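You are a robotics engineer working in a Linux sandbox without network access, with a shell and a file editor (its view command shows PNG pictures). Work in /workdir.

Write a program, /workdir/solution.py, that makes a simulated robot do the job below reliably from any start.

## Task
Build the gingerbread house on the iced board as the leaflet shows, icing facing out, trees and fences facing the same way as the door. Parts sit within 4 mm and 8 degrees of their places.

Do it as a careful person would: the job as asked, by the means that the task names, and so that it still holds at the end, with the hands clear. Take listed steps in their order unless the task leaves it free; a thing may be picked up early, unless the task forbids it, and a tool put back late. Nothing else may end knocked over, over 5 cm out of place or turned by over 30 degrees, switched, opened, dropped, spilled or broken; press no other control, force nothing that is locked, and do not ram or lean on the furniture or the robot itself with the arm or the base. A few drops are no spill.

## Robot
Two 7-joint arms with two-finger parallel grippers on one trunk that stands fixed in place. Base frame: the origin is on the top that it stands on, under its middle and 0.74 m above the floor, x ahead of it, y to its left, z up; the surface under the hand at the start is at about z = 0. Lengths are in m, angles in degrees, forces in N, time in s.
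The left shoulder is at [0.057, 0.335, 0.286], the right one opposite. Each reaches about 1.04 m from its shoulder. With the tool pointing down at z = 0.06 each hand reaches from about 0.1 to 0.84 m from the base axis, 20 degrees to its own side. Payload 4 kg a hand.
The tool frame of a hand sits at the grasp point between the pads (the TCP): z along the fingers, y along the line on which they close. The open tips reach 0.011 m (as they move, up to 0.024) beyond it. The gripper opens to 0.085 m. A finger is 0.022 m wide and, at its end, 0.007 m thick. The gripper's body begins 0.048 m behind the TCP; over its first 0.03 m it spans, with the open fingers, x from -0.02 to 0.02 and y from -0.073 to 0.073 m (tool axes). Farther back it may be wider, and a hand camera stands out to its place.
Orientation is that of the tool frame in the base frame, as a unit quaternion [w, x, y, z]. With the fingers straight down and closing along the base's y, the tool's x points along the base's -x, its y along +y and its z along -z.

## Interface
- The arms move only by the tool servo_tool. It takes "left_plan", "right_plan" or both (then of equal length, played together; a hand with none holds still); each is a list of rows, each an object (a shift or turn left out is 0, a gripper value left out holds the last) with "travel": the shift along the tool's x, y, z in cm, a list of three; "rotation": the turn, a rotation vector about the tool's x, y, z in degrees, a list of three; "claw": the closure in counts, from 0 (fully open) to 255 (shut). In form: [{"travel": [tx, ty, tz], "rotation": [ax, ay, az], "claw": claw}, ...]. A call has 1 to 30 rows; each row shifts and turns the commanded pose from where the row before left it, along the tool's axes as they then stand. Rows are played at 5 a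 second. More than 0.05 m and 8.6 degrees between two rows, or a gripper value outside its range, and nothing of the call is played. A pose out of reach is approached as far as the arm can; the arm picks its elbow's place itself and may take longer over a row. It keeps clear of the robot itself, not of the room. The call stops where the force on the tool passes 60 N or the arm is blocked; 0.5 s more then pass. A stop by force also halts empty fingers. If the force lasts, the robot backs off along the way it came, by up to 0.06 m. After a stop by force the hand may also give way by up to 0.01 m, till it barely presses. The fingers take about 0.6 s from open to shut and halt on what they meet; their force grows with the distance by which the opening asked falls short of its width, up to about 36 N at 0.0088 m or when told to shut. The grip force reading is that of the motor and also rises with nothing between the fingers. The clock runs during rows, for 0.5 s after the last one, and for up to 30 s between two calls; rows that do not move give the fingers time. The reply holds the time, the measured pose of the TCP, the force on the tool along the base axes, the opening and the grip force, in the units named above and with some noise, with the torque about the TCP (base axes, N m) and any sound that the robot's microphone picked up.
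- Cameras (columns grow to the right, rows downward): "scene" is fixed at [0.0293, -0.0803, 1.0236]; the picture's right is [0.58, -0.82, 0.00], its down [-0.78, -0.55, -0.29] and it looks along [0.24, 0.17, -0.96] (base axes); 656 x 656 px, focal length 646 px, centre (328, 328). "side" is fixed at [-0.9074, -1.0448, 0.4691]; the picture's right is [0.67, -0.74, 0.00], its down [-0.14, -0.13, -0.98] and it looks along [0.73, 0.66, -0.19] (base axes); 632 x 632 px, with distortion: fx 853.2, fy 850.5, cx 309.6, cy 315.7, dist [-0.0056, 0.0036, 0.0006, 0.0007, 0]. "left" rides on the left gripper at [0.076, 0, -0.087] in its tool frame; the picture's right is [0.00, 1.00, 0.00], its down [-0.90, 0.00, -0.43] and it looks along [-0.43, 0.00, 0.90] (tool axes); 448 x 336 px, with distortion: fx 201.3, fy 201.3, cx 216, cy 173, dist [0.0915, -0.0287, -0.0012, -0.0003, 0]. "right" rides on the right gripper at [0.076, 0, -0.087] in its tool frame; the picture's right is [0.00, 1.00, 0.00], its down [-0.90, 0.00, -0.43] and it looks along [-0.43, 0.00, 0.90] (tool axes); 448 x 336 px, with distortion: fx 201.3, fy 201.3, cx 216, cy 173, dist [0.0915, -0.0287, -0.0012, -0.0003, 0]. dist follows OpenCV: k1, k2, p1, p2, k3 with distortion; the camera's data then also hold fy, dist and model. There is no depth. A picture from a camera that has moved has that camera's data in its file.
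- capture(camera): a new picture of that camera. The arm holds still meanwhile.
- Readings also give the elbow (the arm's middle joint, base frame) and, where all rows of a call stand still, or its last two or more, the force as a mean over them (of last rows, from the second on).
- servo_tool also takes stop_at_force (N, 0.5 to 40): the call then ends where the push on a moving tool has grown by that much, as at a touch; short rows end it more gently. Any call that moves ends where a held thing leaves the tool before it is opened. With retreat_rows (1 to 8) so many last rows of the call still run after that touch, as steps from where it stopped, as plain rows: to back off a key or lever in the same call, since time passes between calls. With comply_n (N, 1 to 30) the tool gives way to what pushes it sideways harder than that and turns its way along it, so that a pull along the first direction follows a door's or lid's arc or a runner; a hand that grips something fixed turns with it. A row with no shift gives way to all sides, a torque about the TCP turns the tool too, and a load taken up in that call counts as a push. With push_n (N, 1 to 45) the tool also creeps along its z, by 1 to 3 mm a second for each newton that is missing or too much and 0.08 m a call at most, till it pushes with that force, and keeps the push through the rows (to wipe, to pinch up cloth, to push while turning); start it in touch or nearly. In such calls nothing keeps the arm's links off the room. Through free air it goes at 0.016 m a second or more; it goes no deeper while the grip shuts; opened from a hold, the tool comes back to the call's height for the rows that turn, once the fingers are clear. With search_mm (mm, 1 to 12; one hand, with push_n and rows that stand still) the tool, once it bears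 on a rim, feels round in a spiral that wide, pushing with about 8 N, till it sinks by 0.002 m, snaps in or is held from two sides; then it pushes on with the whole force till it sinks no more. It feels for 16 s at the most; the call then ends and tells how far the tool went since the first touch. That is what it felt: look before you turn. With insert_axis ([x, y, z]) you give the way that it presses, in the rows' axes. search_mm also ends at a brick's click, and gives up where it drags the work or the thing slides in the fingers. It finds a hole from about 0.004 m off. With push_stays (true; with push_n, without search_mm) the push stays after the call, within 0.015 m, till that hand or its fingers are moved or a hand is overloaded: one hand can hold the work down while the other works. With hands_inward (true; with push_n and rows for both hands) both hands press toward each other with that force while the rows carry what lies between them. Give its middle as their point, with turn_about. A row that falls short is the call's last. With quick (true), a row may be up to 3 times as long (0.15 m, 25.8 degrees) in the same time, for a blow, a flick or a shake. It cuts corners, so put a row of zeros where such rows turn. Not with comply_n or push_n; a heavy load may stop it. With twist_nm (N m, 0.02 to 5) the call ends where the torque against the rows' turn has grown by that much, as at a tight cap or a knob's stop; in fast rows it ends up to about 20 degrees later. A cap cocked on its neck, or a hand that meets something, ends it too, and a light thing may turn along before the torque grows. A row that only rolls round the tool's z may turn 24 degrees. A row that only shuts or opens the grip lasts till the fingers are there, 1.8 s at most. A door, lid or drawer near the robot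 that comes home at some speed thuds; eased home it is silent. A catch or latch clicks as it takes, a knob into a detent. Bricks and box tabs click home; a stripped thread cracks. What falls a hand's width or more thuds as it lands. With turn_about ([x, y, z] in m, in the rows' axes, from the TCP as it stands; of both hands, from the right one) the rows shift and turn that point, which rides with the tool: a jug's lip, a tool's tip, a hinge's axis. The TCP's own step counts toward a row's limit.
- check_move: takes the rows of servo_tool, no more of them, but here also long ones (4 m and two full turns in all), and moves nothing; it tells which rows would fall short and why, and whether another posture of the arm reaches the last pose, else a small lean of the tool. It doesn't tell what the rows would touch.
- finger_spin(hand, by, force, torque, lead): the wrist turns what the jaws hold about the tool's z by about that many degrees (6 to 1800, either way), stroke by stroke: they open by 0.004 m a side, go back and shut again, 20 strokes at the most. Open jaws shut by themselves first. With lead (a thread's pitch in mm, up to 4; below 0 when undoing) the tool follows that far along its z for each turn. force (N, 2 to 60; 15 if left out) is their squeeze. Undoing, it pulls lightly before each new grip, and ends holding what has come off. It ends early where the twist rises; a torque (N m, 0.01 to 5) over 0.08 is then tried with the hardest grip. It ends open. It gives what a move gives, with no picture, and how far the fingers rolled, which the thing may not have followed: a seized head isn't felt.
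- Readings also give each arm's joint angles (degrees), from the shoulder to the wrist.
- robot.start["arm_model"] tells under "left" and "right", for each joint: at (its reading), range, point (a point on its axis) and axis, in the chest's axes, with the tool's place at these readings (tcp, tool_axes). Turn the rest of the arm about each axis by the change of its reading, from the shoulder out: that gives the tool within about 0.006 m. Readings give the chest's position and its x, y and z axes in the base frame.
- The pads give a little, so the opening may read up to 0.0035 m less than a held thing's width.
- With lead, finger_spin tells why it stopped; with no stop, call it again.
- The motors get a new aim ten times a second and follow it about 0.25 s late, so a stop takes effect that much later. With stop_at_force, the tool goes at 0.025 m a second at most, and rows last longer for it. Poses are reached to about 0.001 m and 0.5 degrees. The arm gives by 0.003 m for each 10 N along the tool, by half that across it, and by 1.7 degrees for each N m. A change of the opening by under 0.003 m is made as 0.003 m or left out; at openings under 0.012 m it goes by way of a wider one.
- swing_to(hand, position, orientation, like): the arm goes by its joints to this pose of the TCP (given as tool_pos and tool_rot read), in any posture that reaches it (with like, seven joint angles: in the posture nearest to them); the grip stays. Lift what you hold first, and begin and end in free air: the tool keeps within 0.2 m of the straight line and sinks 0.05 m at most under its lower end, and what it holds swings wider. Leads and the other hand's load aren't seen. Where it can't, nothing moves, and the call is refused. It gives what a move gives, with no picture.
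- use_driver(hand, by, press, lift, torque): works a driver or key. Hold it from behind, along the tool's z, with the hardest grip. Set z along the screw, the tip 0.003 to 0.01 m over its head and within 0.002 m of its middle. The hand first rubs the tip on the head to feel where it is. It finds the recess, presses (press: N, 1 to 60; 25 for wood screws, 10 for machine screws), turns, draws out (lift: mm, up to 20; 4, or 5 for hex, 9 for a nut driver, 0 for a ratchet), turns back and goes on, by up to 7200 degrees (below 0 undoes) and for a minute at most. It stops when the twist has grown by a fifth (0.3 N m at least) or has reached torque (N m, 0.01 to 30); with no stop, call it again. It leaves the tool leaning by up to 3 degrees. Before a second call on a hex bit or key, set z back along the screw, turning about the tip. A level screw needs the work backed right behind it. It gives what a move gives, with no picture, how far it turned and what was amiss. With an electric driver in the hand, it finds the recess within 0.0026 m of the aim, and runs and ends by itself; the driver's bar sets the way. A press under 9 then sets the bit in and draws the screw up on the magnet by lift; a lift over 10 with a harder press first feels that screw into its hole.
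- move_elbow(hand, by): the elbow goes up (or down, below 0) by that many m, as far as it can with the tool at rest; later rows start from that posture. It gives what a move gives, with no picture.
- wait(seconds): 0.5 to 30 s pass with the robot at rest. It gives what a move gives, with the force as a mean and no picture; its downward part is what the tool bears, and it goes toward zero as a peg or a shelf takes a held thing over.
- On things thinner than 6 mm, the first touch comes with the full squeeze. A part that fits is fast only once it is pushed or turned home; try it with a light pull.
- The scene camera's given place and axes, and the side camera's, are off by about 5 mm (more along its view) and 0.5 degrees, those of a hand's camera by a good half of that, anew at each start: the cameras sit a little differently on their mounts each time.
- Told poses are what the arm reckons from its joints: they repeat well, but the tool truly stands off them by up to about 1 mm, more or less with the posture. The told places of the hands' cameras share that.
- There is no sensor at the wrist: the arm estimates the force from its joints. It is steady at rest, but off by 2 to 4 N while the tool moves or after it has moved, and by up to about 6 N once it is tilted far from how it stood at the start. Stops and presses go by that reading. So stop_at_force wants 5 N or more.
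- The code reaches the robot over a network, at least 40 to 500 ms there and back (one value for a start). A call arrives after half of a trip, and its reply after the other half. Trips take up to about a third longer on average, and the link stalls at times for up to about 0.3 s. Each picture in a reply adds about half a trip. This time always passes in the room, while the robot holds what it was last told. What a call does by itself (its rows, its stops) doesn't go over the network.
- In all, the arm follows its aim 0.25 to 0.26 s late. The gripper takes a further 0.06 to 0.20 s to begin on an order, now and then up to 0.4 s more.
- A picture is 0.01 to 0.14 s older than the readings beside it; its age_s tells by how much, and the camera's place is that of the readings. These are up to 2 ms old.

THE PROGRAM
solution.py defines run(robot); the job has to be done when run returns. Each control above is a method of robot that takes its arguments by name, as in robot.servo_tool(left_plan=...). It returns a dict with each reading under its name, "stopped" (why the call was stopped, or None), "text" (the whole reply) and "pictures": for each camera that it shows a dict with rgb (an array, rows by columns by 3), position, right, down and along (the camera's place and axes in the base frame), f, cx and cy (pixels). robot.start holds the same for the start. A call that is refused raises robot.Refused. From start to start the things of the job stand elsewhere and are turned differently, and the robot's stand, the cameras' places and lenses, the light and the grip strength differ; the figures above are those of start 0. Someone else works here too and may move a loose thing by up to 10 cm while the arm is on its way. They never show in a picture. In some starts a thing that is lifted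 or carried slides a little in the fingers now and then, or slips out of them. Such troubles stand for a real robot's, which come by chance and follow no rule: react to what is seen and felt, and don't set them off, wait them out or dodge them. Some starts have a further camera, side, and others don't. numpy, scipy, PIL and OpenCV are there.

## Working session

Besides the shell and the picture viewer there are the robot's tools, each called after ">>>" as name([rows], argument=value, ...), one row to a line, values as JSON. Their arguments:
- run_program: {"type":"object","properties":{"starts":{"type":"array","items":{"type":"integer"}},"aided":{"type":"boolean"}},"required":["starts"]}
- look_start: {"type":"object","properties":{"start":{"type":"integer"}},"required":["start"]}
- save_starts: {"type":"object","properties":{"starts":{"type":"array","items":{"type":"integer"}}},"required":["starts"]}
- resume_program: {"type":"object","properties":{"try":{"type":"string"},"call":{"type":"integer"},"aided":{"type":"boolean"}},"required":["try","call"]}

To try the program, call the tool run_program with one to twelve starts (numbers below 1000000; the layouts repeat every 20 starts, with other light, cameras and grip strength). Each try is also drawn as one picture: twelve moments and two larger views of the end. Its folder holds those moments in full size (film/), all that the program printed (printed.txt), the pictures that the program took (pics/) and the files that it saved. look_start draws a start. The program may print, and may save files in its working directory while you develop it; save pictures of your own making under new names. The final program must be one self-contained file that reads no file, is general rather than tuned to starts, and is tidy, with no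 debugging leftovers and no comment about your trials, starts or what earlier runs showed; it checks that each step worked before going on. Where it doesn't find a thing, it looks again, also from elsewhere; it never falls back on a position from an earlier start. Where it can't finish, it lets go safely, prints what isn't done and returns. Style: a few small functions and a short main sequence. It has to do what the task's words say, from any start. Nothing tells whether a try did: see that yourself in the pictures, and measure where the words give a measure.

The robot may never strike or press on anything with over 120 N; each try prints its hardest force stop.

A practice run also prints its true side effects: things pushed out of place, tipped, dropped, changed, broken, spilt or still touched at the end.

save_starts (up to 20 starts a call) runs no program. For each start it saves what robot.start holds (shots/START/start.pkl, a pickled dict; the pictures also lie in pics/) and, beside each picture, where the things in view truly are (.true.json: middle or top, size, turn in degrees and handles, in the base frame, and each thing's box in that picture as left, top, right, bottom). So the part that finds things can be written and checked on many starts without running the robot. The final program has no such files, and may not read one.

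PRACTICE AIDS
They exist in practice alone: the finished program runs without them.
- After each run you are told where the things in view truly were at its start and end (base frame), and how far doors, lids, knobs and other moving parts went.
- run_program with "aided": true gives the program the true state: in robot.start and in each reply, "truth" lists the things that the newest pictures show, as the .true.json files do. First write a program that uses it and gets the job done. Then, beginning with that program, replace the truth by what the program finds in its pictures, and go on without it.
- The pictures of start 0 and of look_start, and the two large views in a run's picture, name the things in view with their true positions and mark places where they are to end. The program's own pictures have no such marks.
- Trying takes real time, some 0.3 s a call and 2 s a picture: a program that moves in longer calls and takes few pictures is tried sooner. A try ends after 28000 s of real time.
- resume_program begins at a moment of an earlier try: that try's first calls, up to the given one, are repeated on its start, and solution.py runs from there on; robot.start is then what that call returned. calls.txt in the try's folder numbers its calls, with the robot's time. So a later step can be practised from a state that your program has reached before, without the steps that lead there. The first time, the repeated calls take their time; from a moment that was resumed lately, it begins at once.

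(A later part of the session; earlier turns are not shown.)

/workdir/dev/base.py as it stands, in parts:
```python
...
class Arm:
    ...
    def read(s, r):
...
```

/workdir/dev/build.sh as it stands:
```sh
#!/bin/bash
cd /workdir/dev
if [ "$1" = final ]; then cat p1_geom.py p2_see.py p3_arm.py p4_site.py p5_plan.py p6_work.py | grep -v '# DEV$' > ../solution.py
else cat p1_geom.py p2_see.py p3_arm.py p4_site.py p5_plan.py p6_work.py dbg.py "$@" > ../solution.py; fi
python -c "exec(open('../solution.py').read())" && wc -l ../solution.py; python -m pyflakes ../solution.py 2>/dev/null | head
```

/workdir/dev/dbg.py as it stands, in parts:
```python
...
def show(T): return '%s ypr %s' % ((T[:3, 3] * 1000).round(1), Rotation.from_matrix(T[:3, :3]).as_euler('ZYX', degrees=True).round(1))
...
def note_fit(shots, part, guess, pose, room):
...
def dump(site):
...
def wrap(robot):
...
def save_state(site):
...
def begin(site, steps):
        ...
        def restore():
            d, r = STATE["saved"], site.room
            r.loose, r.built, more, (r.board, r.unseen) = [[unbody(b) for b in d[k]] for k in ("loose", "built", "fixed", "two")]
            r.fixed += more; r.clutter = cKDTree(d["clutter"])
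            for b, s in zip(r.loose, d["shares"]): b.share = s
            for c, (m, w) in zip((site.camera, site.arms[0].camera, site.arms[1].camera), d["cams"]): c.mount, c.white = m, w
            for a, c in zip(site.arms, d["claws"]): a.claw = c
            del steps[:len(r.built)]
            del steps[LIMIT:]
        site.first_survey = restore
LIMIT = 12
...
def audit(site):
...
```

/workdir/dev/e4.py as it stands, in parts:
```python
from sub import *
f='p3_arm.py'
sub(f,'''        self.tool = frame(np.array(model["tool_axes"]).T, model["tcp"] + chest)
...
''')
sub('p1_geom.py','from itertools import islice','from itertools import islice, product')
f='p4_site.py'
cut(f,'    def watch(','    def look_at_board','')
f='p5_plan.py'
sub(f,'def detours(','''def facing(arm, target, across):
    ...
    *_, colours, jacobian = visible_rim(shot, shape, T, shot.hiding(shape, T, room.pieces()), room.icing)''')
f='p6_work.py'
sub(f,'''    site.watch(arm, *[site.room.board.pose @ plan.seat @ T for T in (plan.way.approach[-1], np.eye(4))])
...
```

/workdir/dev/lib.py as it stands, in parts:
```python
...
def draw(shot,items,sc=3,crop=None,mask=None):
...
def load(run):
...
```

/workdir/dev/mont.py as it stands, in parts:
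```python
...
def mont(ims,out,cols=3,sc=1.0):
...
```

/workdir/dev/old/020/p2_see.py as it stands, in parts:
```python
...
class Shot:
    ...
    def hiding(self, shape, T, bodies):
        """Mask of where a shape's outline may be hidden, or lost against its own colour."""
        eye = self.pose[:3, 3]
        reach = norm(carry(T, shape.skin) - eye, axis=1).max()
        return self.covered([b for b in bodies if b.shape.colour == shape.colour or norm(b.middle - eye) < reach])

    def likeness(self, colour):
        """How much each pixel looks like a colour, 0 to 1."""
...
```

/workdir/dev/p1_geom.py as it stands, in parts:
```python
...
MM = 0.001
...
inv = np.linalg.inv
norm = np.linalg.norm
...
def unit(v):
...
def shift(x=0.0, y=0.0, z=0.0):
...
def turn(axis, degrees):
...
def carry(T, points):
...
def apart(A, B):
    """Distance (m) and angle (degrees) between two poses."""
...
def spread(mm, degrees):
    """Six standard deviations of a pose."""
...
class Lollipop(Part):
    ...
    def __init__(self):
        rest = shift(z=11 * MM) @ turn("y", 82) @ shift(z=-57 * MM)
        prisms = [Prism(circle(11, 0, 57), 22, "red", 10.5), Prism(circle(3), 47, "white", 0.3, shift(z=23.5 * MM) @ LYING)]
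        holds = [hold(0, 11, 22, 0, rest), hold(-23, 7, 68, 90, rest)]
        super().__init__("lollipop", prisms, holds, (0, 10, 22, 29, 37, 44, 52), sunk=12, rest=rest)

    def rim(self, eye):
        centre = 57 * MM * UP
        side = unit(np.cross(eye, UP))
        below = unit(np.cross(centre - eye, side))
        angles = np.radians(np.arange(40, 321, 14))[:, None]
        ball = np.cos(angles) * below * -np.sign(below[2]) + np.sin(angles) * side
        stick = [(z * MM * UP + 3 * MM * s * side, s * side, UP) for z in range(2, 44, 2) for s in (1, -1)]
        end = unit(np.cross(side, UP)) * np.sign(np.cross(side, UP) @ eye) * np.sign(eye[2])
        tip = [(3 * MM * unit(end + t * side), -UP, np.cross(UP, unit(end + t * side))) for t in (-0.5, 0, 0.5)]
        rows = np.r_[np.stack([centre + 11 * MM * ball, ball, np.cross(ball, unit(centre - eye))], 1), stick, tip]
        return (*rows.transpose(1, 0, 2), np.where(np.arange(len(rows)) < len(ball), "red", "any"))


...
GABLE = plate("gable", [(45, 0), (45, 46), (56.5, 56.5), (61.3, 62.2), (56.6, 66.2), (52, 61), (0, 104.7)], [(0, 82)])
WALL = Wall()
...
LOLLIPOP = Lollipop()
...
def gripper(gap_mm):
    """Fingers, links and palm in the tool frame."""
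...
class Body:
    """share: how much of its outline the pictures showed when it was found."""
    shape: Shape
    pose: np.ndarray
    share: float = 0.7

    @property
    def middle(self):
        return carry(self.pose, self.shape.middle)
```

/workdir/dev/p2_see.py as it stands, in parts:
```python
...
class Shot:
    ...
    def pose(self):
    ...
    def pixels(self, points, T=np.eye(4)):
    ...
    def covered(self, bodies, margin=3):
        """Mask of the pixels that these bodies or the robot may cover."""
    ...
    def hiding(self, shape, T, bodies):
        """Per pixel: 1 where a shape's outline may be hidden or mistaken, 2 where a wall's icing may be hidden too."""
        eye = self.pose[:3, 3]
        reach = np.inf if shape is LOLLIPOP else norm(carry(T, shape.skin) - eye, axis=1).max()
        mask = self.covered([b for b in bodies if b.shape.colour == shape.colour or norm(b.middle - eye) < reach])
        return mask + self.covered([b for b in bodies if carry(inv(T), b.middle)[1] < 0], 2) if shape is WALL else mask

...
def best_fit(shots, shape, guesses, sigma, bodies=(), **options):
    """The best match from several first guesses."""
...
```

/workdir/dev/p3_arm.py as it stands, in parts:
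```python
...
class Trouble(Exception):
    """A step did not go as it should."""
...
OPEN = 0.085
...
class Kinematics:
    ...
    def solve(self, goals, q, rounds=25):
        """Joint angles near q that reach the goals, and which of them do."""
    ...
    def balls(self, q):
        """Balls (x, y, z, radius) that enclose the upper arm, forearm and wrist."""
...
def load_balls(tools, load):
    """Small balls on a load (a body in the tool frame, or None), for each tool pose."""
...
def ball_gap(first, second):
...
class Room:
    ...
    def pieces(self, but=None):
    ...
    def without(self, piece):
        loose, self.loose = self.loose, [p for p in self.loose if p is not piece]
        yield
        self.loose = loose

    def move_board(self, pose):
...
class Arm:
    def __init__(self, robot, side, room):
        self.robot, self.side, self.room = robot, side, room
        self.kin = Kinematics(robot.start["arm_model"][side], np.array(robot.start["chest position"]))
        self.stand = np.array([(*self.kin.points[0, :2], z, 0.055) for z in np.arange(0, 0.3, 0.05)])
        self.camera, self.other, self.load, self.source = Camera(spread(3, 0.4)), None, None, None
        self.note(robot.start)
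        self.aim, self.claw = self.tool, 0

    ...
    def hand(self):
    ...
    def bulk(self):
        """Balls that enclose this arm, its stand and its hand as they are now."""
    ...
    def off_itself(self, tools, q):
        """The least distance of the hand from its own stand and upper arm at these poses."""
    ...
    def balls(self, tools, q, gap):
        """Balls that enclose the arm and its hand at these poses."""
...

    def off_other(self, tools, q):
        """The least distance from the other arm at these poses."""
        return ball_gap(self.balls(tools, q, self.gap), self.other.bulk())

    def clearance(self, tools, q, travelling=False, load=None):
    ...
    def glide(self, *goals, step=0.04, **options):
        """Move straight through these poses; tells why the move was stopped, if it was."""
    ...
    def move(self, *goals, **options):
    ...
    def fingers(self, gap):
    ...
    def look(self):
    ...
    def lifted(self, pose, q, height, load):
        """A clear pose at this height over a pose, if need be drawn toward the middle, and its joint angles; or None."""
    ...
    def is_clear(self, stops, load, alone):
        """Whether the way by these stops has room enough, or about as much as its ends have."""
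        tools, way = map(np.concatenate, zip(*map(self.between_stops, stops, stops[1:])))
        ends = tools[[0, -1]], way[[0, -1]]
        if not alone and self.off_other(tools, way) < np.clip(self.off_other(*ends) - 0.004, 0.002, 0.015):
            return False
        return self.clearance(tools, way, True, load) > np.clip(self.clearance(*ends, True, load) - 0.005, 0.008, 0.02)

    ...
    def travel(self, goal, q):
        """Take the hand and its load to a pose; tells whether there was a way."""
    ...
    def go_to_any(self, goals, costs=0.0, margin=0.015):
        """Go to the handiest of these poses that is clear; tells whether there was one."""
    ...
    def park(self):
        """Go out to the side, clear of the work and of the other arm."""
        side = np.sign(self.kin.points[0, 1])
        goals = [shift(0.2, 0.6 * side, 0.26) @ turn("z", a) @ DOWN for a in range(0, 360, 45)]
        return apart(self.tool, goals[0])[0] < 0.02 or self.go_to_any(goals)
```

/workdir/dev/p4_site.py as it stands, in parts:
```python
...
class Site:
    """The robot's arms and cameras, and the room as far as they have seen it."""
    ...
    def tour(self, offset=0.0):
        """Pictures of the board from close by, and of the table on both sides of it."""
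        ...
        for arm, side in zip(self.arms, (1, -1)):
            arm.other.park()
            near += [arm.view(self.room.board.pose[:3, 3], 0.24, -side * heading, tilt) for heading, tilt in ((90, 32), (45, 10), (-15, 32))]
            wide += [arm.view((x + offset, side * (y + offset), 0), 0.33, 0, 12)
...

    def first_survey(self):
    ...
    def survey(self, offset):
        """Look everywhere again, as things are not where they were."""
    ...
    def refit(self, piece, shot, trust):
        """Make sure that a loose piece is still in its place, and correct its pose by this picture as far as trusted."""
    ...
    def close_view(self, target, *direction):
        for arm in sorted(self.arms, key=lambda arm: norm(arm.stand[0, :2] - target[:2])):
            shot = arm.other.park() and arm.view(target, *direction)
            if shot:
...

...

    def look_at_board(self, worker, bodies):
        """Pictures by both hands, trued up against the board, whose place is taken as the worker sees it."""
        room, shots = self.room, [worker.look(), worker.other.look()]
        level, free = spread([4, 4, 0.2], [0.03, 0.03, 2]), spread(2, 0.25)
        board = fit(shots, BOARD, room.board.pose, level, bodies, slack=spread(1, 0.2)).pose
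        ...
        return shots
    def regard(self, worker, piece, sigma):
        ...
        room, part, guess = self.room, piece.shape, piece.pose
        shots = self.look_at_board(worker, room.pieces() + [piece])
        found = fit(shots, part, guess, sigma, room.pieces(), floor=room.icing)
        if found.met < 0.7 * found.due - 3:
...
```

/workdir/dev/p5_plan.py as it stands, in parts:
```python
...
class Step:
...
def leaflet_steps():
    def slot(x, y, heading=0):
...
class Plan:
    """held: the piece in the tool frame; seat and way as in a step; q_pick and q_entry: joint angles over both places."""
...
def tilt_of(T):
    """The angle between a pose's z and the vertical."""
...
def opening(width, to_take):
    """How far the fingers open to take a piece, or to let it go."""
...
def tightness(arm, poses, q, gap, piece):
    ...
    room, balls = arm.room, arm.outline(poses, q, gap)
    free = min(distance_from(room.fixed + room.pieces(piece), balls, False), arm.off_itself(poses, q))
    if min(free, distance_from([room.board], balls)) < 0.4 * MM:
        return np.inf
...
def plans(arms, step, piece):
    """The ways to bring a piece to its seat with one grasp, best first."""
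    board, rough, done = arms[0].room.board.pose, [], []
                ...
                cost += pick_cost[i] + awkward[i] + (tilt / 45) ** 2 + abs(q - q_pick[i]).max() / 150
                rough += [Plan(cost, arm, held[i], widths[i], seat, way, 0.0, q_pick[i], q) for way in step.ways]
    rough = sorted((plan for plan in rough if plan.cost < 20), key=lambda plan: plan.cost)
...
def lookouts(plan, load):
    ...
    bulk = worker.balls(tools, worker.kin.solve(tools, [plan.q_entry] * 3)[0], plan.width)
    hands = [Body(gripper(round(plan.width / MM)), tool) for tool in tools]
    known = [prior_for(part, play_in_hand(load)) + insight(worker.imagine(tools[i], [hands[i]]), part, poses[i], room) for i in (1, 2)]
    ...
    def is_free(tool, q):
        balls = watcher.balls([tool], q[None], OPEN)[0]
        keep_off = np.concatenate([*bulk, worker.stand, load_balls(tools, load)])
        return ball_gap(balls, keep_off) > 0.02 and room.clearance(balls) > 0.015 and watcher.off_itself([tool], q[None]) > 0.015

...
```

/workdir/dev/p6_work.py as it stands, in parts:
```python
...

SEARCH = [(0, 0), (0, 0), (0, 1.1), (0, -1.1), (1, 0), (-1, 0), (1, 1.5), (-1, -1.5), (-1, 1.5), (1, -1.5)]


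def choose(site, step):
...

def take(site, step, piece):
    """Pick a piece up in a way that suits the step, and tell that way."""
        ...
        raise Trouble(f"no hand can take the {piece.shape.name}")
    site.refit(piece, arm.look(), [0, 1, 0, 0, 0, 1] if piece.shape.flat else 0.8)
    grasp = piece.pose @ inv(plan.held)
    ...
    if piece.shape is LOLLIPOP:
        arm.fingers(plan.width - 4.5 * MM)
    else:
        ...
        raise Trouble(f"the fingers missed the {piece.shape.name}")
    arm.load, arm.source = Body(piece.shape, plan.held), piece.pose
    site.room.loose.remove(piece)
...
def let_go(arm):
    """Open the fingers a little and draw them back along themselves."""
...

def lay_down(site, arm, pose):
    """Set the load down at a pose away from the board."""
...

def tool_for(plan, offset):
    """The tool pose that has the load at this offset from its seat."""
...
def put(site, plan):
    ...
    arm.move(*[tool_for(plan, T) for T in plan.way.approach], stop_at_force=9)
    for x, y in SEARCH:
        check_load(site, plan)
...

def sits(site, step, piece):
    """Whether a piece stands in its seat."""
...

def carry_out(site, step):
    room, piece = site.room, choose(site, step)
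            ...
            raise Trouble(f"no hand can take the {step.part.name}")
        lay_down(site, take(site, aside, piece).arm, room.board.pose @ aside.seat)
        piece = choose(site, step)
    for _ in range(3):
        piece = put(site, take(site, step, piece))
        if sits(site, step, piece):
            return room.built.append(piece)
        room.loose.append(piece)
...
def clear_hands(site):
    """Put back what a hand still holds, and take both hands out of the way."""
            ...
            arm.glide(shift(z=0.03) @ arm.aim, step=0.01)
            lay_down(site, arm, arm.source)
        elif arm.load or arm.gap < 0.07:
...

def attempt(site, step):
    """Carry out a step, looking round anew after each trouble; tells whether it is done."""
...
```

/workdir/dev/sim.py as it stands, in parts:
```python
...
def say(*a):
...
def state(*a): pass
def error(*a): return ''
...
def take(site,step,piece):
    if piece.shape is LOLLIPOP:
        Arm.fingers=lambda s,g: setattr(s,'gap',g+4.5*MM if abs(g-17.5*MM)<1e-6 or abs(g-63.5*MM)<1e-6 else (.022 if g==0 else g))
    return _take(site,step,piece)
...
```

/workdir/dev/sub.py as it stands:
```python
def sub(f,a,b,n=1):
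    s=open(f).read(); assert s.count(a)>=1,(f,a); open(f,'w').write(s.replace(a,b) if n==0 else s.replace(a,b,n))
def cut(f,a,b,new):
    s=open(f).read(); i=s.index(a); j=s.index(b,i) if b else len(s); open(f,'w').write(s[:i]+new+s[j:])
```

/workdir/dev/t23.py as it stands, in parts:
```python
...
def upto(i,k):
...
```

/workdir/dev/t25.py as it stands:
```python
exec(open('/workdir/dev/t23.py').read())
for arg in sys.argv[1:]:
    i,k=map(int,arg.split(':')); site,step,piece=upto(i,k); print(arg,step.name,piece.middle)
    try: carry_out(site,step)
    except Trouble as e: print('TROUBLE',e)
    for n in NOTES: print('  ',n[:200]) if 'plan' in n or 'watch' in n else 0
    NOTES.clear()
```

```bash
cd /workdir/dev; cat > e5.py <<'E'
from sub import *
f='p3_arm.py'
sub(f,'''        self.stand = np.array([(*self.kin.points[0, :2], z, 0.055) for z in np.arange(0, 0.3, 0.05)])
''','''        self.column = np.array([(*self.kin.points[0, :2], z, 0.055 + 0.015 * (z > 0.27)) for z in np.arange(0, 0.72, 0.05)])
        self.stand = self.column[:6]
''')
sub(f,'''    def off_other(self, tools, q):
        """The least distance from the other arm at these poses."""
        return ball_gap(self.balls(tools, q, self.gap), self.other.bulk())
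''','''    def off_other(self, tools, q, parked=False):
        """The least distance at these poses from the other arm, as it is now or when it is parked."""
        return ball_gap(self.balls(tools, q, self.gap), self.other.column if parked else self.other.bulk())
''')
sub(f,'if not alone and self.off_other(tools, way) < np.clip(self.off_other(*ends) - 0.004, 0.002, 0.015):','if self.off_other(tools, way, alone) < np.clip(self.off_other(*ends, alone) - 0.004, 0.002, 0.015):')
f='p5_plan.py'
sub(f,'arm.off_itself(poses, q))\n','arm.off_itself(poses, q), arm.off_other(poses, q, True) - 0.01)\n')
sub(f,'''        balls = watcher.balls([tool], q[None], OPEN)[0]
        keep_off = np.concatenate([*bulk, worker.stand, load_balls(tools, load)])
        return ball_gap(balls, keep_off) > 0.02 and''','''        balls = watcher.balls([tool], q[None], OPEN)[0, 1:]
        return ball_gap(balls, keep_off) > 0.012 and''')
sub(f,'''    hands = [Body(gripper(round(plan.width''','''    keep_off = np.concatenate([*bulk, worker.stand, load_balls(tools, load)])
    hands = [Body(gripper(round(plan.width''')
sub('p1_geom.py','(0, 10, 22, 29, 37, 44, 52)','(0, 10, 22, 29, 37, 44, 52, 59, 66)')
f='p6_work.py'
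cut(f,'def lay_down','def tool_for','''def lay_down(site, arm, pose, q):
    """Set the load down at a pose away from the board; q: about the joint angles over it."""
    goal = pose @ inv(arm.load.pose)
    above = shift(z=0.04) @ goal
    if not arm.travel(above, arm.kin.solve(above[None], [q])[0][0]):
        raise Trouble(f"there is no way to lay the {arm.load.shape.name} down")
    arm.glide(shift(z=0.5 * MM) @ goal, stop_at_force=6)
    site.room.loose.append(let_go(arm))


''')
sub(f,'''        lay_down(site, take(site, aside, piece).arm, room.board.pose @ aside.seat)
''','''        plan = take(site, aside, piece)
        lay_down(site, plan.arm, room.board.pose @ aside.seat, plan.q_entry)
''')
sub(f,'Body(piece.shape, plan.held), piece.pose','Body(piece.shape, plan.held), (piece.pose, plan.q_pick)')
sub(f,'lay_down(site, arm, arm.source)','lay_down(site, arm, *arm.source)')
E
python e5.py; cat o3.txt; export OMP_NUM_THREADS=1; python t25.py 2:8 1:9 2:9 12:9
```

```text
 3 ga:l0.2/0.3 ga:l0.9/0.4 wa:l0.6/1.3 wa:l1.2/0.7 ro:r2.4/0.5 ro:r4.8/0.4 ch:l0.5/1.2 tr:r1.8/0.9 tr:r2.7/0.9(reach) lo:<<no hand can get a close look x0>> fe:<<no hand can get a close look x0>> fe:<<no hand can get a close look x0>> 46s
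 4 ga:l0.3/0.4 ga:l1.2/0.4 wa:r0.4/0.6 wa:l1.8/0.7 ro:r2.4/0.5 ro:r5.3/0.4 ch:l1.2x2/1.3 tr:r1.9/0.9 tr:r2.5/0.8 lo:r4.7x2/1.7!(43s) fe:l2.6/1.1 fe:l4.1/1.3 123s
 5 ga:l0.2/0.3 ga:l0.9/0.4 wa:r0.5/0.6 wa:l1.1/0.6 ro:r2.3/0.4 ro:r4.3/0.3 ch:l0.4/1.5 tr:l2.0/0.8 tr:l2.6/0.8 lo:r4.5/1.8! fe:l2.5/1.1 fe:l3.7/1.1 76s
2:8 right tree [ 0.28 -0.39  0.04]
  lookouts 60 [np.float64(0.7), np.float64(0.7), np.float64(0.8), np.float64(0.8), np.float64(0.8)] worker [ 0.17 -0.2   0.11] [  89.   46.   19.   76.  -13.   65. -152.] watcher [-63.   3.  -1. 113.   0.  64.  63.]
     plan left cost 6.0 tilt 8 [ 7.79  0.   68.39] ypr [-180.   -8. -180.] [  73.   71.   16.   18.  -20.   85. -146.] [  89.   46.   19.   76.  -13.   65. -152.]
     watch doubt 0.70 [ 0.16 -0.15  0.01] [-50.  42. -24. 130. -33.  56.  -3.]
1:9 lollipop [ 0.39 -0.33  0.01]
  lookouts 60 [np.float64(1.1), np.float64(1.4), np.float64(1.4), np.float64(1.5), np.float64(1.5)] worker [ 0.18 -0.16  0.11] [102.  32.  12. 123.  91.  22.  43.] watcher [-63.   3.  -0. 113.   0.  64.  18.]
     plan right cost 0.9 tilt 10 [-57.53  -0.    13.83] ypr [180. -88.   0.] [  28.   35.   36.  122.  -23.   41. -134.] [ 74.  34.   7. 113.  10.  30. -77.]
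     plan left cost 6.8 tilt 44 [31.23  0.   61.54] ypr [-180.  -38. -180.] [ 17.  56. -27.  93.  -5.  70. 143.] [ 99.  32.   8. 123.  92.  24.  44.]
     watch doubt 1.10 [ 0.02 -0.15  0.11] [ -69.   41.  -60.  134.  -21.   50. -117.]
2:9 lollipop [ 0.43 -0.38  0.01]
  lookouts 60 [np.float64(1.6), np.float64(1.7), np.float64(1.7), np.float64(1.7), np.float64(1.8)] worker [ 0.16 -0.14  0.11] [103.  31.  14. 118.  51.  22.  79.] watcher [  16.   10.   91.  115.  -11.   66. -145.]
     plan right cost 1.2 tilt 0 [-0.   33.45 14.42] ypr [-90. -82. 180.] [ -8.  33.  -0. 120.   0.  28. -90.] [  94.   45.   31.   96.  -29.   48. -140.]
     plan left cost 7.5 tilt 52 [24.21  0.   65.34] ypr [-180.  -30. -180.] [  7.  56. -25. 106.  -4.  68. 152.] [104.  31.  15. 118.  50.  22.  80.]
     watch doubt 1.61 [ 0.05 -0.2   0.09] [-51.  49. -45. 124.   9.  59. 161.]
12:9 lollipop [ 0.09 -0.    0.01]
  lookouts 60 [np.float64(1.8), np.float64(2.2), np.float64(2.4), np.float64(2.4), np.float64(2.4)] worker [0.23 0.09 0.11] [ 100.   44.   15.   95.   28.   61. -130.] watcher [  16.   10.   90.  115.  -11.   66. -146.]
     plan right cost 5.6 tilt 29 [ -6.49 -33.45  16.69] ypr [163.83 -60.01 104.09] [ 45.  44. -28. 113.  -6.  44. 131.] [-48.  39. -38. 137.  21.  41. 142.]
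     plan right cost 6.2 tilt 44 [-31.23   0.    61.54] ypr [  0. -38. 180.] [ 29.  43. -11. 131.  27.  53.  -6.] [ 100.   44.   15.   95.   28.   61. -130.]
     watch doubt 1.77 [ 0.01 -0.08  0.11] [ 44.  30.  -6. 105.  -7.  48. 146.]
```

```bash
cd /workdir/dev; export OMP_NUM_THREADS=1; cat > t26.py <<'E'
exec(open('/workdir/dev/t23.py').read())
site,step,piece=upto(3,7)
carry_out(site,step); NOTES.clear(); carry_out(site,leaflet_steps()[8])
for n in NOTES: print(n[:160])
for a in site.arms:
    print(a.side,a.q.round(),a.tool[:3,3],a.aim[:3,3],a.gap)
    for h in (0,.17,.2,.27): print(h,a.lifted(a.aim,a.q,h,None))
E
python t26.py; cat o3.txt | tail -n +4
```

```text
  lookouts 60 [np.float64(0.8), np.float64(0.9), np.float64(0.9), np.float64(0.9), np.float64(1.0)] worker [0.31 0.05 0.1 ] [  76.   47.   23.   81.   -6.   73. -146.] watcher [-63.   3.  -0. 113.   0.  64. 108.]
   h 0 lift True False
   h 0.17 other -0.005 itself 0.149 0.050 0.050 0.050 0.023 [-63.   3.  -0. 113.   0.  64. 108.] [-10.  32. -11. 110. -38.  62.  99.]
   h 0.23 other -0.023 itself 0.149 0.050 0.050 0.050 0.050 [-63.   3.  -0. 113.   0.  64. 108.] [-10.  26. -11. 106. -37.  70.  93.]
   h 0.32 other -0.041 itself 0.151 0.050 0.050 0.050 0.050 [-63.  -0.  -0. 104.  -0.  76. 108.] [-10.  19. -11.  97. -36.  83.  84.]
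  lookouts 60 [np.float64(0.8), np.float64(0.8), np.float64(0.9), np.float64(0.9), np.float64(1.0)] worker [ 0.3 -0.1  0.1] [  -9.   27.  -44.  136.    3.   13. -125.] watcher [-63.   3.  -0. 113.   0.  64. 108.]
  plan right cost 2.6 tilt 8 [ 6.68  0.   60.47] ypr [  0.   8. 180.] [ -14.   25.  -24.  119.    3.   37. -100.] [  -9.   26.  -44.  136.    2.   13. -124.]
  watch doubt 0.81 [-0.17  0.08  0.12] [ 62.  19. -29. 122.  58.  25. 125.]
    at [-1.97  0.   40.02] ypr [-0. 13. -0.] F 0 grip 0.0
    at [-1.97 -0.   19.02] ypr [ 0. 13. -0.] F 0 grip 0.0
    at [ 0. -0.  6.] ypr [0. 0. 0.] F 0 grip 0.0
    at [ 0.  -0.   0.2] ypr [0. 0. 0.] F 0 grip 0.0
  PLACED right tree 0.2 mm 0.0 deg [ 0.  -0.   0.2] ypr [0. 0. 0.]
left [ 61.  19. -30. 122.  58.  25. 124.] [ 0.16 -0.13  0.18] [ 0.16 -0.13  0.18] 0.085
0 (array([[-0.08,  0.97,  0.23,  0.16],
       [ 0.88,  0.18, -0.43, -0.13],
       [-0.46,  0.16, -0.87,  0.18],
       [ 0.  ,  0.  ,  0.  ,  1.  ]]), array([ 61.03,  18.77, -29.86, 121.96,  58.28,  25.04, 124.27]))
0.17 (array([[-0.08,  0.97,  0.23,  0.16],
       [ 0.88,  0.18, -0.43, -0.13],
       [-0.46,  0.16, -0.87,  0.18],
       [ 0.  ,  0.  ,  0.  ,  1.  ]]), array([ 61.03,  18.77, -29.86, 121.96,  58.28,  25.04, 124.27]))
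0.2 (array([[-0.08,  0.97,  0.23,  0.16],
       [ 0.88,  0.18, -0.43, -0.13],
       [-0.46,  0.16, -0.87,  0.2 ],
       [ 0.  ,  0.  ,  0.  ,  1.  ]]), array([ 58.19,  17.26, -33.01, 120.46,  52.96,  27.17, 129.9 ]))
0.27 (array([[-0.08,  0.97,  0.23,  0.16],
       [ 0.88,  0.18, -0.43, -0.13],
       [-0.46,  0.16, -0.87,  0.27],
       [ 0.  ,  0.  ,  0.  ,  1.  ]]), array([ 48.1 ,  11.11, -42.82, 112.76,  34.69,  36.88, 149.38]))
right [  21.   21.  -21.  128.    3.   27. -135.] [ 0.3  -0.1   0.11] [ 0.3  -0.1   0.11] 0.013000000000000001
0 None
0.17 (array([[-0.03, -1.  ,  0.  ,  0.3 ],
       [-0.99,  0.03,  0.14, -0.1 ],
       [-0.14, -0.  , -0.99,  0.17],
       [ 0.  ,  0.  ,  0.  ,  1.  ]]), array([  17.5 ,   12.97,  -23.83,  122.87,   -1.06,   39.8 , -131.75]))
0.2 (array([[-0.03, -1.  ,  0.  ,  0.3 ],
       [-0.99,  0.03,  0.14, -0.1 ],
       [-0.14, -0.  , -0.99,  0.2 ],
       [ 0.  ,  0.  ,  0.  ,  1.  ]]), array([  16.17,    9.61,  -24.52,  119.71,   -2.69,   46.18, -130.42]))
0.27 (array([[-0.03, -1.  ,  0.  ,  0.3 ],
       [-0.99,  0.03,  0.14, -0.1 ],
       [-0.14, -0.  , -0.99,  0.27],
       [ 0.  ,  0.  ,  0.  ,  1.  ]]), array([  13.92,    3.64,  -25.09,  111.06,   -5.17,   60.49, -128.55]))
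 7 ga:r0.3/0.3 ga:l1.1/0.4 wa:r0.5/0.6 wa:l1.9/0.6 ro:r3.5/0.4 ro:l6.5x3/0.6 ch:l1.1x2/1.8! tr:r1.8/1.0 tr:l2.2/1.1 lo:r5.2/1.5 fe:l2.7/1.6! fe:l3.3/1.3 106s
 8 ga:l0.2/0.6 ga:l1.0/0.5 wa:l0.5/0.9 wa:l1.1/0.5 ro:l2.7/0.3 ro:r4.4/0.3 ch:r1.7/1.6! tr:r1.9/0.8 tr:r3.1/0.8 lo:<<no hand can take the lollipop x10>> fe:r3.7/1.2 fe:r4.9/1.5 97s
 9 ga:l0.2/0.5 ga:l1.0/0.4 wa:r0.5/0.5 wa:l1.0/0.5 ro:r2.1/0.5 ro:r4.2/0.3 ch:l0.5/1.5 tr:r1.8/0.9 tr:r2.7/0.8 lo:r5.7/1.6! fe:r3.0/0.9 fe:r4.1/0.9 76s
10 ga:l0.2/0.4 ga:l0.9/0.4 wa:r0.6/0.6 wa:l1.2/0.6 ro:r2.9/0.5 ro:r5.2/0.4 ch:r0.7/1.4 tr:r1.7/0.8 tr:l2.2/1.0 lo:r8.8/1.7! fe:l2.4/1.2 fe:l3.0/1.0 102s
11 ga:l0.3/0.3 ga:l0.9/0.4 wa:r0.8/0.6 wa:l1.2/0.6 ro:l3.5x3/0.3 ro:l5.6/0.7 ch:l1.7/1.1 tr:r2.0/0.9 tr:l2.2/0.8 lo:r5.1/1.7! fe:l2.8/1.2 fe:l3.4/1.1 83s
```

```bash
cd /workdir/dev; export OMP_NUM_THREADS=1; python t24.py 8:9 | cut -c1-170; sleep 240; cat o3.txt | tail -n +9
```

```text
8:9 lollipop [ 0.2  -0.31  0.01]
13 ga:l0.3/0.4 ga:l0.9/0.4 wa:l0.4/1.4 wa:l1.2/0.7 ro:r2.1/0.4 ro:r4.8/0.3 ch:l1.7/1.0 tr:r1.8/1.0 tr:r2.8/0.9 lo:r5.8x2/1.0(54s) fe:r3.0/1.2 fe:r4.1/1.3 126s
14 ga:l0.3/0.5 ga:l1.0/0.4 wa:r0.7/0.5 wa:l1.6/0.6 ro:r2.6/0.4 ro:l6.3/0.5 ch:r0.5/1.4 tr:r1.9/0.9 tr:l2.5/0.8 lo:r5.1x2/1.8!(71s) fe:l3.0/1.8! fe:l3.5/1.3 147s
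```

```bash
cd /workdir/dev; python t22.py LOLLIPOP 020_start6 020_start3 | head -14; cat > t27.py <<'E'
exec(open('/workdir/dev/lib.py').read())
ims=[]
for a in sys.argv[1:]:
    run,ps=a.split(':'); D,S=load(run)
    for p in ps.split(','):
        f=[f for f in D['fits'] if f['shots'][-1]==int(p)-1][0]
        for s in f['S']:
            im=draw(s,[(f['part'],f['pose'])],8); c=(s.pixels(np.array([0,0,.018]),f['pose'])*8).astype(int); ims.append(np.pad(im,((240,240),(240,240),(0,0)))[c[1]:c[1]+480,c[0]:c[0]+480])
mont(ims,'/workdir/v/a.png',4,1)
E
python t27.py 020_start6:142,144 017_start0:118,120; cat o3.txt | tail -n +11
```

```text
020_start6 142 old [-0.6 -0.1  0.5] 76/79 new [-0.9 -0.3  0.8] 19 21 tilt 0.4 true 0
020_start6 144 old [-0.9  0.2  0.8] 69/76 new [-0.8 -0.   0.8] 29 30 tilt 0.7 true 0
020_start6 146 old [-1.1  0.1  1. ] 57/63 new [-0.9 -0.   1.3] 29 30 tilt 0.5 true 1
020_start6 148 old [-1.3 -0.2  0.8] 68/73 new [-1.5 -0.1  0.9] 29 30 tilt 1.1 true 1
020_start6 150 old [-1.3  0.   0.7] 49/56 new [-1.2 -0.1  1. ] 26 30 tilt 0.2 true 1
020_start6 152 old [-0.9 -0.4  1. ] 38/41 new [-2.   0.2  1.1] 20 20 tilt 0.5 true 1
020_start6 154 old [-1.3  0.1  1.1] 80/88 new [-1.4  0.1  1.6] 39 39 tilt 0.5 true 0
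020_start3 178 old [-2.   1.4  0.1] 61/86 new [-0.8  0.5  0.4] 14 19 tilt 1.1 true 4
020_start3 180 old [-2.1  0.7 -0. ] 63/80 new [-2.   0.8  0.1] 24 29 tilt 0.9 true 5
020_start3 182 old [-1.9  0.6 -0.4] 55/69 new [-2.1  1.   0.1] 27 31 tilt 1.1 true 5
020_start3 184 old [-2.3  1.6 -0.4] 68/80 new [-2.2  1.8 -0.2] 26 29 tilt 0.3 true 7
020_start3 186 old [-1.6  1.2 -0.7] 55/68 new [-2.1  1.5 -0.1] 27 30 tilt 0.3 true 7
020_start3 188 old [-1.9  0.7 -0.2] 60/80 new [-2.4  1.1  0. ] 27 29 tilt 0.5 true 6
020_start3 190 old [-1.1  0.9 -0.6] 56/68 new [-1.9  1.5 -0.3] 28 30 tilt 1.0 true 6
```

View /workdir/v/a.png

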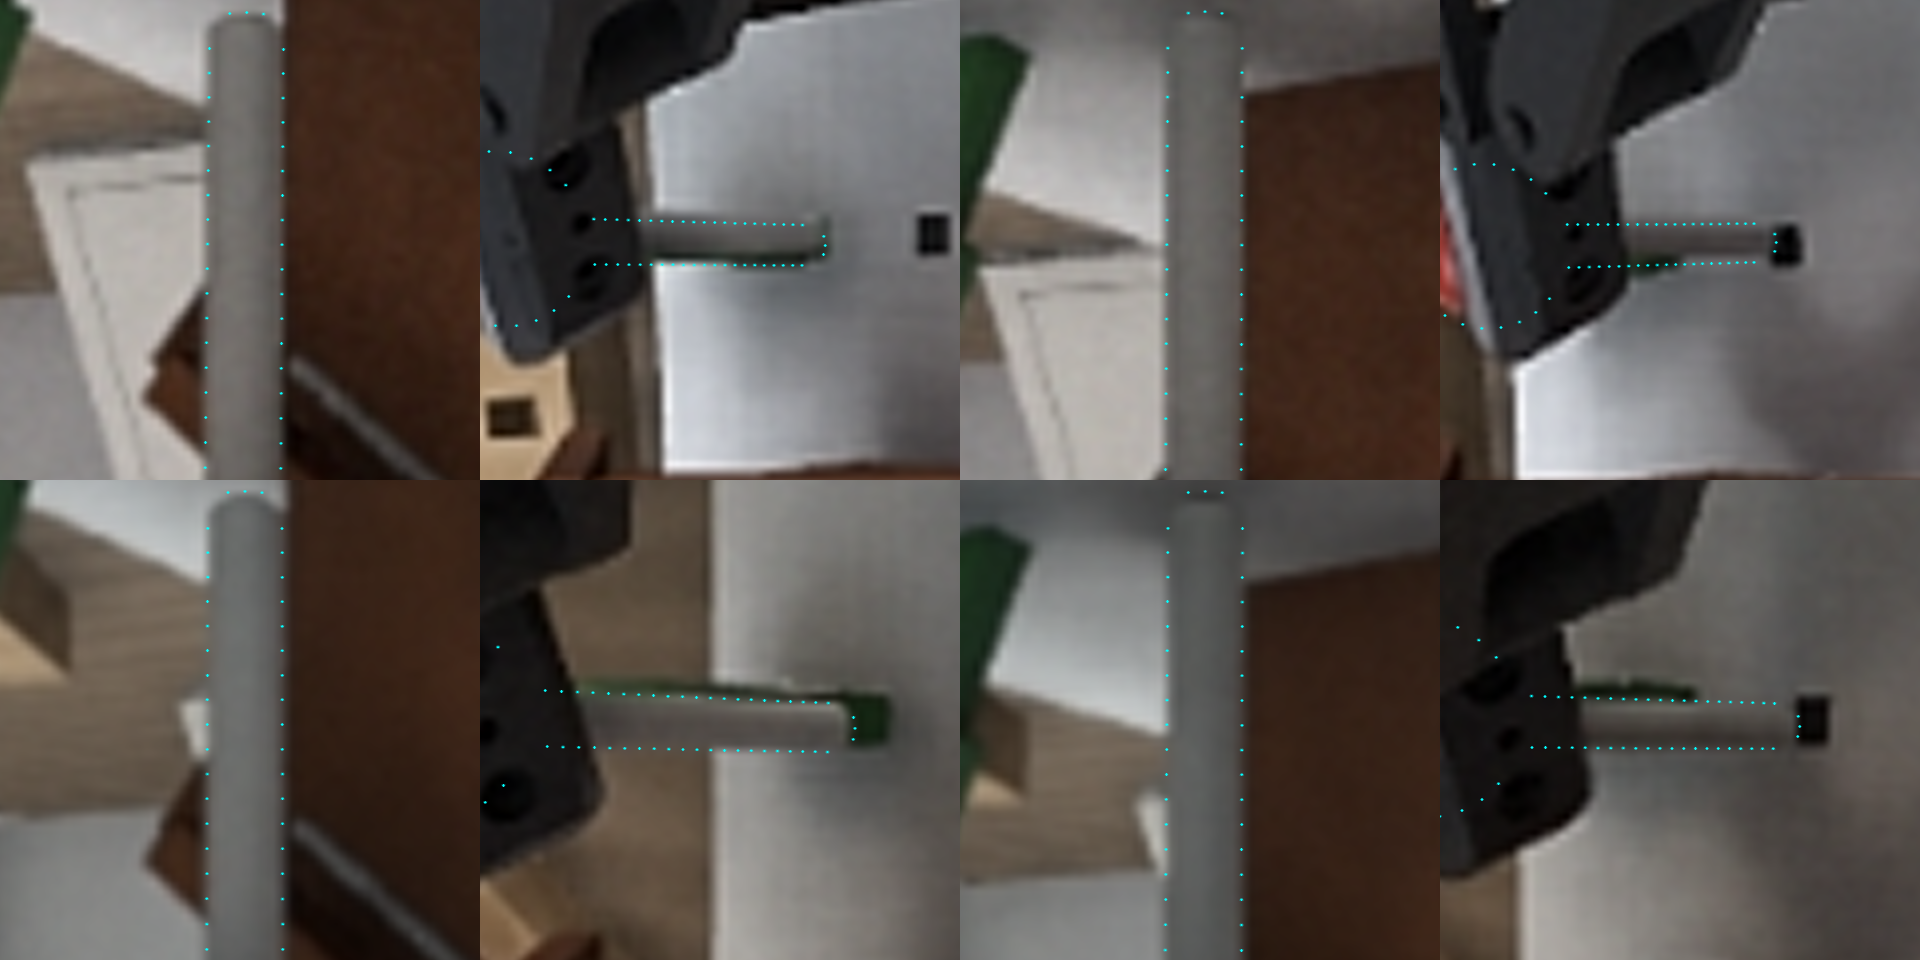

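```bash
cd /workdir/dev; cat o3.txt | tail -n +11; cat > e6.py <<'E'
from sub import *
f='p2_see.py'
sub(f,'''        reach = np.inf if shape is LOLLIPOP else norm(carry(T, shape.skin) - eye, axis=1).max()
        mask = self.covered([b for b in bodies if b.shape.colour == shape.colour or norm(b.middle - eye) < reach])
''','''        reach = norm(carry(T, shape.skin) - eye, axis=1).max()
        alike = ("red", "green") if shape is LOLLIPOP else (shape.colour,)
        mask = self.covered([b for b in bodies if b.shape.colour in alike or norm(b.middle - eye) < reach])
''')
f='p1_geom.py'
sub(f,'''    """share: how much of its outline the pictures showed when it was found."""
    shape: Shape
    pose: np.ndarray
    share: float = 0.7
''','''    """share: how much of its outline the pictures showed when it was found; step: the one that set it in the house."""
    shape: Shape
    pose: np.ndarray
    share: float = 0.7
    step: object = None
''')
sub(f,'tip = [(3 * MM * unit(end + t * side)','tip = [(2.2 * MM * unit(end + t * side)')
f='p3_arm.py'
sub(f,'''        loose, self.loose = self.loose, [p for p in self.loose if p is not piece]
        yield
        self.loose = loose
''','''        lists = self.loose, self.built
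        self.loose, self.built = [[p for p in pieces if p is not piece] for pieces in lists]
        yield
        self.loose, self.built = lists
''')
sub(f,'''        return apart(self.tool, goals[0])[0] < 0.02 or self.go_to_any(goals)
''','''        return apart(self.tool, goals[0])[0] < 0.02 or self.go_to_any(goals)

    def clear_the_way(self):
        """Have the other arm park, if need be after this one; tells whether it has."""
        return self.other.park() or (self.park() and self.other.park())
''')
f='p4_site.py'
sub(f,'            arm.other.park()\n','            arm.clear_the_way()\n')
sub(f,'shot = arm.other.park() and arm.view','shot = arm.clear_the_way() and arm.view')
cut(f,'    def look_at_board(','        level, free =','''    def true_up(self, shots, bodies):
        """True pictures up against the board, whose place is taken as the first of them has it."""
        room = self.room
''')
sub(f,'''        shots = self.look_at_board(worker, room.pieces() + [piece])
''','''        shots = self.true_up([worker.look(), worker.other.look()], room.pieces() + [piece])
''')
s=open(f).read()
open(f,'w').write(s+'''
    def look_over(self):
        """Measure the built pieces anew from three sides; tells which of them are not to be seen."""
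        room, unseen = self.room, []
        house, heading = carry(room.board.pose, (0, 0, 0.03)), np.degrees(np.arctan2(*room.board.pose[1::-1, 0]))
        shots = [self.close_view(house + 0.03 * np.cos(np.radians(a)) * -room.board.pose[:3, 0], 0.25, heading + a, 35) for a in (0, 90, 180)]
        self.true_up(shots, room.pieces())
        for piece in room.built:
            leans = [piece.pose @ turn("x", a) for a in ((0, -4, 4) if piece.shape.flat else (0,))]
            found = best_fit(shots, piece.shape, leans, spread(1.5, [3, 1, 1]), room.pieces(piece), floor=room.icing)
            note_fit(shots, piece.shape, piece.pose, found.pose, room)  # DEV
            say("  over", piece.shape.name, show(inv(piece.pose) @ found.pose), "%d/%d" % (found.met, found.due), error(self, Body(piece.shape, found.pose)))  # DEV
            if found.evidence > 10:
                piece.pose = found.pose
            elif found.met < 0.35 * found.due - 6:
                unseen.append(piece)
        return unseen
''')
f='p5_plan.py'
sub(f,'''                rough += [Plan(''','''                cost += 1.5 * (piece.shape is WALL and (board @ seat)[1, 1] * arm.stand[0, 1] < 0)
                rough += [Plan(''')
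sub(f,'''    """The ways to bring a piece to its seat with one grasp, best first."""''','''    """The ways to bring a piece to its seat with one grasp, best first. A wall's iced side is left to the other hand."""''')
f='p6_work.py'
sub(f,'''(-1, 1.5), (1, -1.5)]
''','''(-1, 1.5), (1, -1.5)]
STICK_SEARCH = [(0, 0), (0, 0)] + [(s * x, s * y) for x, y in ((1.3, 0), (0, 1.1), (2.6, 0), (1.3, 1.1), (1.3, -1.1), (3.9, 0)) for s in (1, -1)]
''')
sub(f,'    for x, y in SEARCH:','    for x, y in STICK_SEARCH if part is LOLLIPOP else SEARCH:')
cut(f,'def take(','    site.refit(piece, arm.look()','''def reach_for(site, step, piece):
    """Bring a hand over a piece in a way that suits the step, and tell that way."""
    for plan in islice(plans(site.arms, step, piece), 20):
        say("  plan", plan.arm.side, "cost %.1f" % plan.cost, "tilt %.0f" % tilt_of(piece.pose @ inv(plan.held)), show(plan.held), plan.q_pick.round(), plan.q_entry.round())  # DEV
        plan.arm.clear_the_way()
        plan.arm.fingers(opening(plan.width, True))
        if plan.arm.travel(shift(z=plan.hover) @ piece.pose @ inv(plan.held), plan.q_pick):
            return plan
    raise Trouble(f"no hand can take the {piece.shape.name}")


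def take(site, step, piece):
    """Pick a piece up in a way that suits the step, and tell that way."""
    plan = reach_for(site, step, piece)
    arm, above = plan.arm, shift(z=plan.hover)
''')
sub(f,'arm.fingers(plan.width - 4.5 * MM)','arm.fingers(plan.width - (9 if plan.width < 0.03 else 3) * MM)')
cut(f,'def sits(','def carry_out','''def sits(site, piece, within=3.2 * MM):
    """Whether a piece stands in the seat of its step."""
    step = piece.step
    seats = [site.room.board.pose @ step.seat @ turn("z", a) for a in step.turns]
    offset = min((inv(seat) @ piece.pose for seat in seats), key=lambda T: apart(np.eye(4), T)[1])
    distance = norm(carry(offset, step.part.middle) - step.part.middle)
    angle = tilt_of(offset) if step.part is LOLLIPOP else apart(np.eye(4), offset)[1]
    say("  PLACED", step.name, "%.1f mm %.1f deg" % (distance / MM, angle), show(offset))  # DEV
    return distance < within and angle < 6


''')
sub(f,'''        if sits(site, step, piece):
''','''        piece.step = step
        if sits(site, piece):
''')
cut(f,'def attempt(',None,'''def straighten(site, piece):
    """Set a leaning piece upright by closing the fingers loosely round it."""
    piece.pose = site.room.board.pose @ piece.step.seat
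    plan = reach_for(site, piece.step, piece)
    arm, above = plan.arm, plan.arm.aim
    arm.fingers(0.04)
    site.true_up([arm.look()], site.room.pieces())
    arm.move(piece.pose @ inv(plan.held), stop_at_force=6)
    for gap in (0.02, 0.013, plan.width + 1.3 * MM, 0.03):
        arm.fingers(gap)
        state(arm, "straighten")  # DEV
    arm.move(above)


def steady_gables(site):
    """The walls may have pushed a gable over in its slot."""
    for _ in range(3):
        site.look_over()
        leaning = [piece for piece in site.room.built if piece.shape is GABLE and tilt_of(piece.pose) > 2.2]
        for piece in leaning:
            straighten(site, piece)
        if not leaning:
            return
    if not all(sits(site, piece, 3.8 * MM) for piece in site.room.built):
        raise Trouble("a gable leans")


def attempt(site, name, action, *arguments):
    """Do something, looking round anew after each trouble; tells whether it is done."""
    for offset in (None, 0.03, -0.03, 0.0):
        try:
            if offset is not None:
                clear_hands(site)
                site.survey(offset)
            action(site, *arguments)
            return True
        except Trouble as trouble:
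            print(f"{name}: {trouble}")
            say("TROUBLE", trouble)  # DEV
    return False


def run(robot):
    robot = wrap(robot)  # DEV
    site, steps = Site(robot), leaflet_steps()
    begin(site, steps)  # DEV
    try:
        site.first_survey()
        while steps:
            say("STEP", steps[0].name)  # DEV
            save_state(site)  # DEV
            if steps[0].name == "left roof slab":
                attempt(site, "gables", steady_gables)
            if not attempt(site, steps[0].name, carry_out, steps[0]):
                break
            steps.pop(0)
            say("  TRUE", audit(site))  # DEV
        amiss = site.look_over() + [piece for piece in site.room.built if not sits(site, piece, 4 * MM)]
        clear_hands(site)
        print("Amiss:", [piece.step.name for piece in amiss])
    except Trouble as trouble:
        print(trouble)
    finally:  # DEV
        dump(site)  # DEV
    print("Not done: " + ", ".join(step.name for step in steps) if steps else "The house is built.")
''')
f='dbg.py'
sub(f,"            del steps[:len(r.built)]\n","            for b, s in zip(r.built, steps): b.step = s\n            del steps[:len(r.built)]\n")
sub('sim.py',"g+4.5*MM if abs(g-17.5*MM)<1e-6 or abs(g-63.5*MM)<1e-6 else (.022 if g==0 else g)",".022 if abs(g-13*MM)<1e-6 and abs(s.gap-.038)<1e-6 else (.068 if abs(g-65*MM)<1e-6 else g)")
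E
python e6.py; ./build.sh; grep -n 'STEP left roof' ../runs/020_start6/say.txt; grep -n 'RESUME\|LIMIT' dbg.py | head -3
```

```text
15 ga:l0.2/0.5 ga:l1.1/0.5 wa:r0.5/0.6 wa:r1.3/1.1 ro:r2.0/0.5 ro:r4.4/0.3 ch:l1.2/1.2 tr:l2.1/0.8 tr:r3.5/1.2 lo:l6.1/2.8! fe:l3.1/1.4 fe:l5.0/1.2 89s
16 ga:l0.2/0.4 ga:l0.9/0.4 wa:r0.5/0.6 wa:l1.2/0.6 ro:r2.3/0.5 ro:r4.9/0.4 ch:l0.8/1.4 tr:r1.8/1.0 tr:r2.3/0.8 lo:l5.3/2.3! fe:r2.4/0.9 fe:r3.5/1.1 82s
1832 ../solution.py
157: 480 #227 p74 STEP left roof slab
31:RESUME = os.environ.get("RESUME") or None
45:    if RESUME:
46:        STATE["saved"] = pickle.load(open(RESUME, 'rb')); STATE["calls"] = STATE["saved"]["calls"]
```

```bash
cd /workdir/dev; cat > res.sh <<'E'
#!/bin/bash
# res.sh RUN N LIMIT : build a version that resumes from state N of RUN
cd /workdir/dev; echo "RESUME = '/workdir/runs/$1/state$2.pkl'; LIMIT = $3" > r.py; ./build.sh r.py
python -c "import pickle; print('call', pickle.load(open('/workdir/runs/$1/state$2.pkl','rb'))['calls'])"
E
chmod +x res.sh; sed -i 's/del steps\[LIMIT:\]/del steps[LIMIT:]/' dbg.py; ./res.sh 020_start6 4 1; sed -n '225,229p' ../runs/020_start6/calls.txt | cut -c1-150
```

```text
1833 ../solution.py
call 227
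225 479.6 s servo_tool
226 480.1 s capture
227 480.7 s capture
228 482.6 s servo_tool
229 485.6 s swing_to
```

>>> resume_program(try="020_start6", call=227, aided=true)

```text
start 6: the program ran to its end; ended at 765 s after 111 calls; force stops 0; side effects: none; picture: runs/021_start6/film.png
truly, at the start (base frame, m): iced board middle [0.4, -0.019, 0.009], turned -88.0 degrees; door gable middle [0.468, 0.196, 0.059], turned -94.0 degrees; window gable middle [0.478, 0.336, 0.059], turned -94.0 degrees; gingerbread wall middle [0.418, 0.34, 0.038], turned -94.0 degrees; biscuit tree middle [0.39, -0.171, 0.041], turned -83.0 degrees; biscuit fence middle [0.334, -0.206, 0.025], turned -83.0 degrees; gingerbread wall middle [0.408, 0.2, 0.038], turned -94.0 degrees; biscuit tree middle [0.4, -0.246, 0.041], turned -83.0 degrees; biscuit fence middle [0.347, -0.305, 0.025], turned -83.0 degrees; red lollipop middle [0.515, -0.367, 0.008], turned -70.0 degrees; roof slab middle [0.208, 0.293, 0.012], turned 158.0 degrees; roof slab middle [0.275, 0.15, 0.012], turned -93.0 degrees; biscuit chimney middle [0.224, -0.209, 0.019], turned 50.0 degrees; biscuit rack middle [0.37, -0.252, 0.009], turned -83.0 degrees; gingerbread leaflet middle [0.628, 0.01, 0.133], turned -90.0 degrees; biscuit rack middle [0.443, 0.268, 0.009], turned -94.0 degrees
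truly, at the end (base frame, m): iced board middle [0.4, -0.019, 0.009], turned -88.0 degrees; door gable middle [0.39, -0.02, 0.059], turned -88.0 degrees; window gable middle [0.48, -0.017, 0.059], turned 92.0 degrees; gingerbread wall middle [0.437, -0.06, 0.038], turned 2.0 degrees; biscuit tree middle [0.39, -0.171, 0.041], turned -83.0 degrees; biscuit fence middle [0.334, -0.206, 0.025], turned -83.0 degrees; gingerbread wall middle [0.434, 0.024, 0.038], turned -178.0 degrees; biscuit tree middle [0.4, -0.246, 0.041], turned -83.0 degrees; biscuit fence middle [0.347, -0.305, 0.025], turned -83.0 degrees; red lollipop middle [0.515, -0.367, 0.008], turned -70.0 degrees; roof slab middle [0.208, 0.293, 0.012], turned 158.0 degrees; roof slab middle [0.434, 0.016, 0.098], turned -88.0 degrees; biscuit chimney middle [0.224, -0.209, 0.019], turned 50.0 degrees; piston rod middle [0.275, -0.54, 0.05], turned -90.0 degrees; star disc middle [0.275, -0.468, 0.033], turned -90.0 degrees; parts holder middle [0.275, -0.5, 0.016], turned -90.0 degrees
Amiss: []
 765 #338 p18 cpu 20
The house is built.
```

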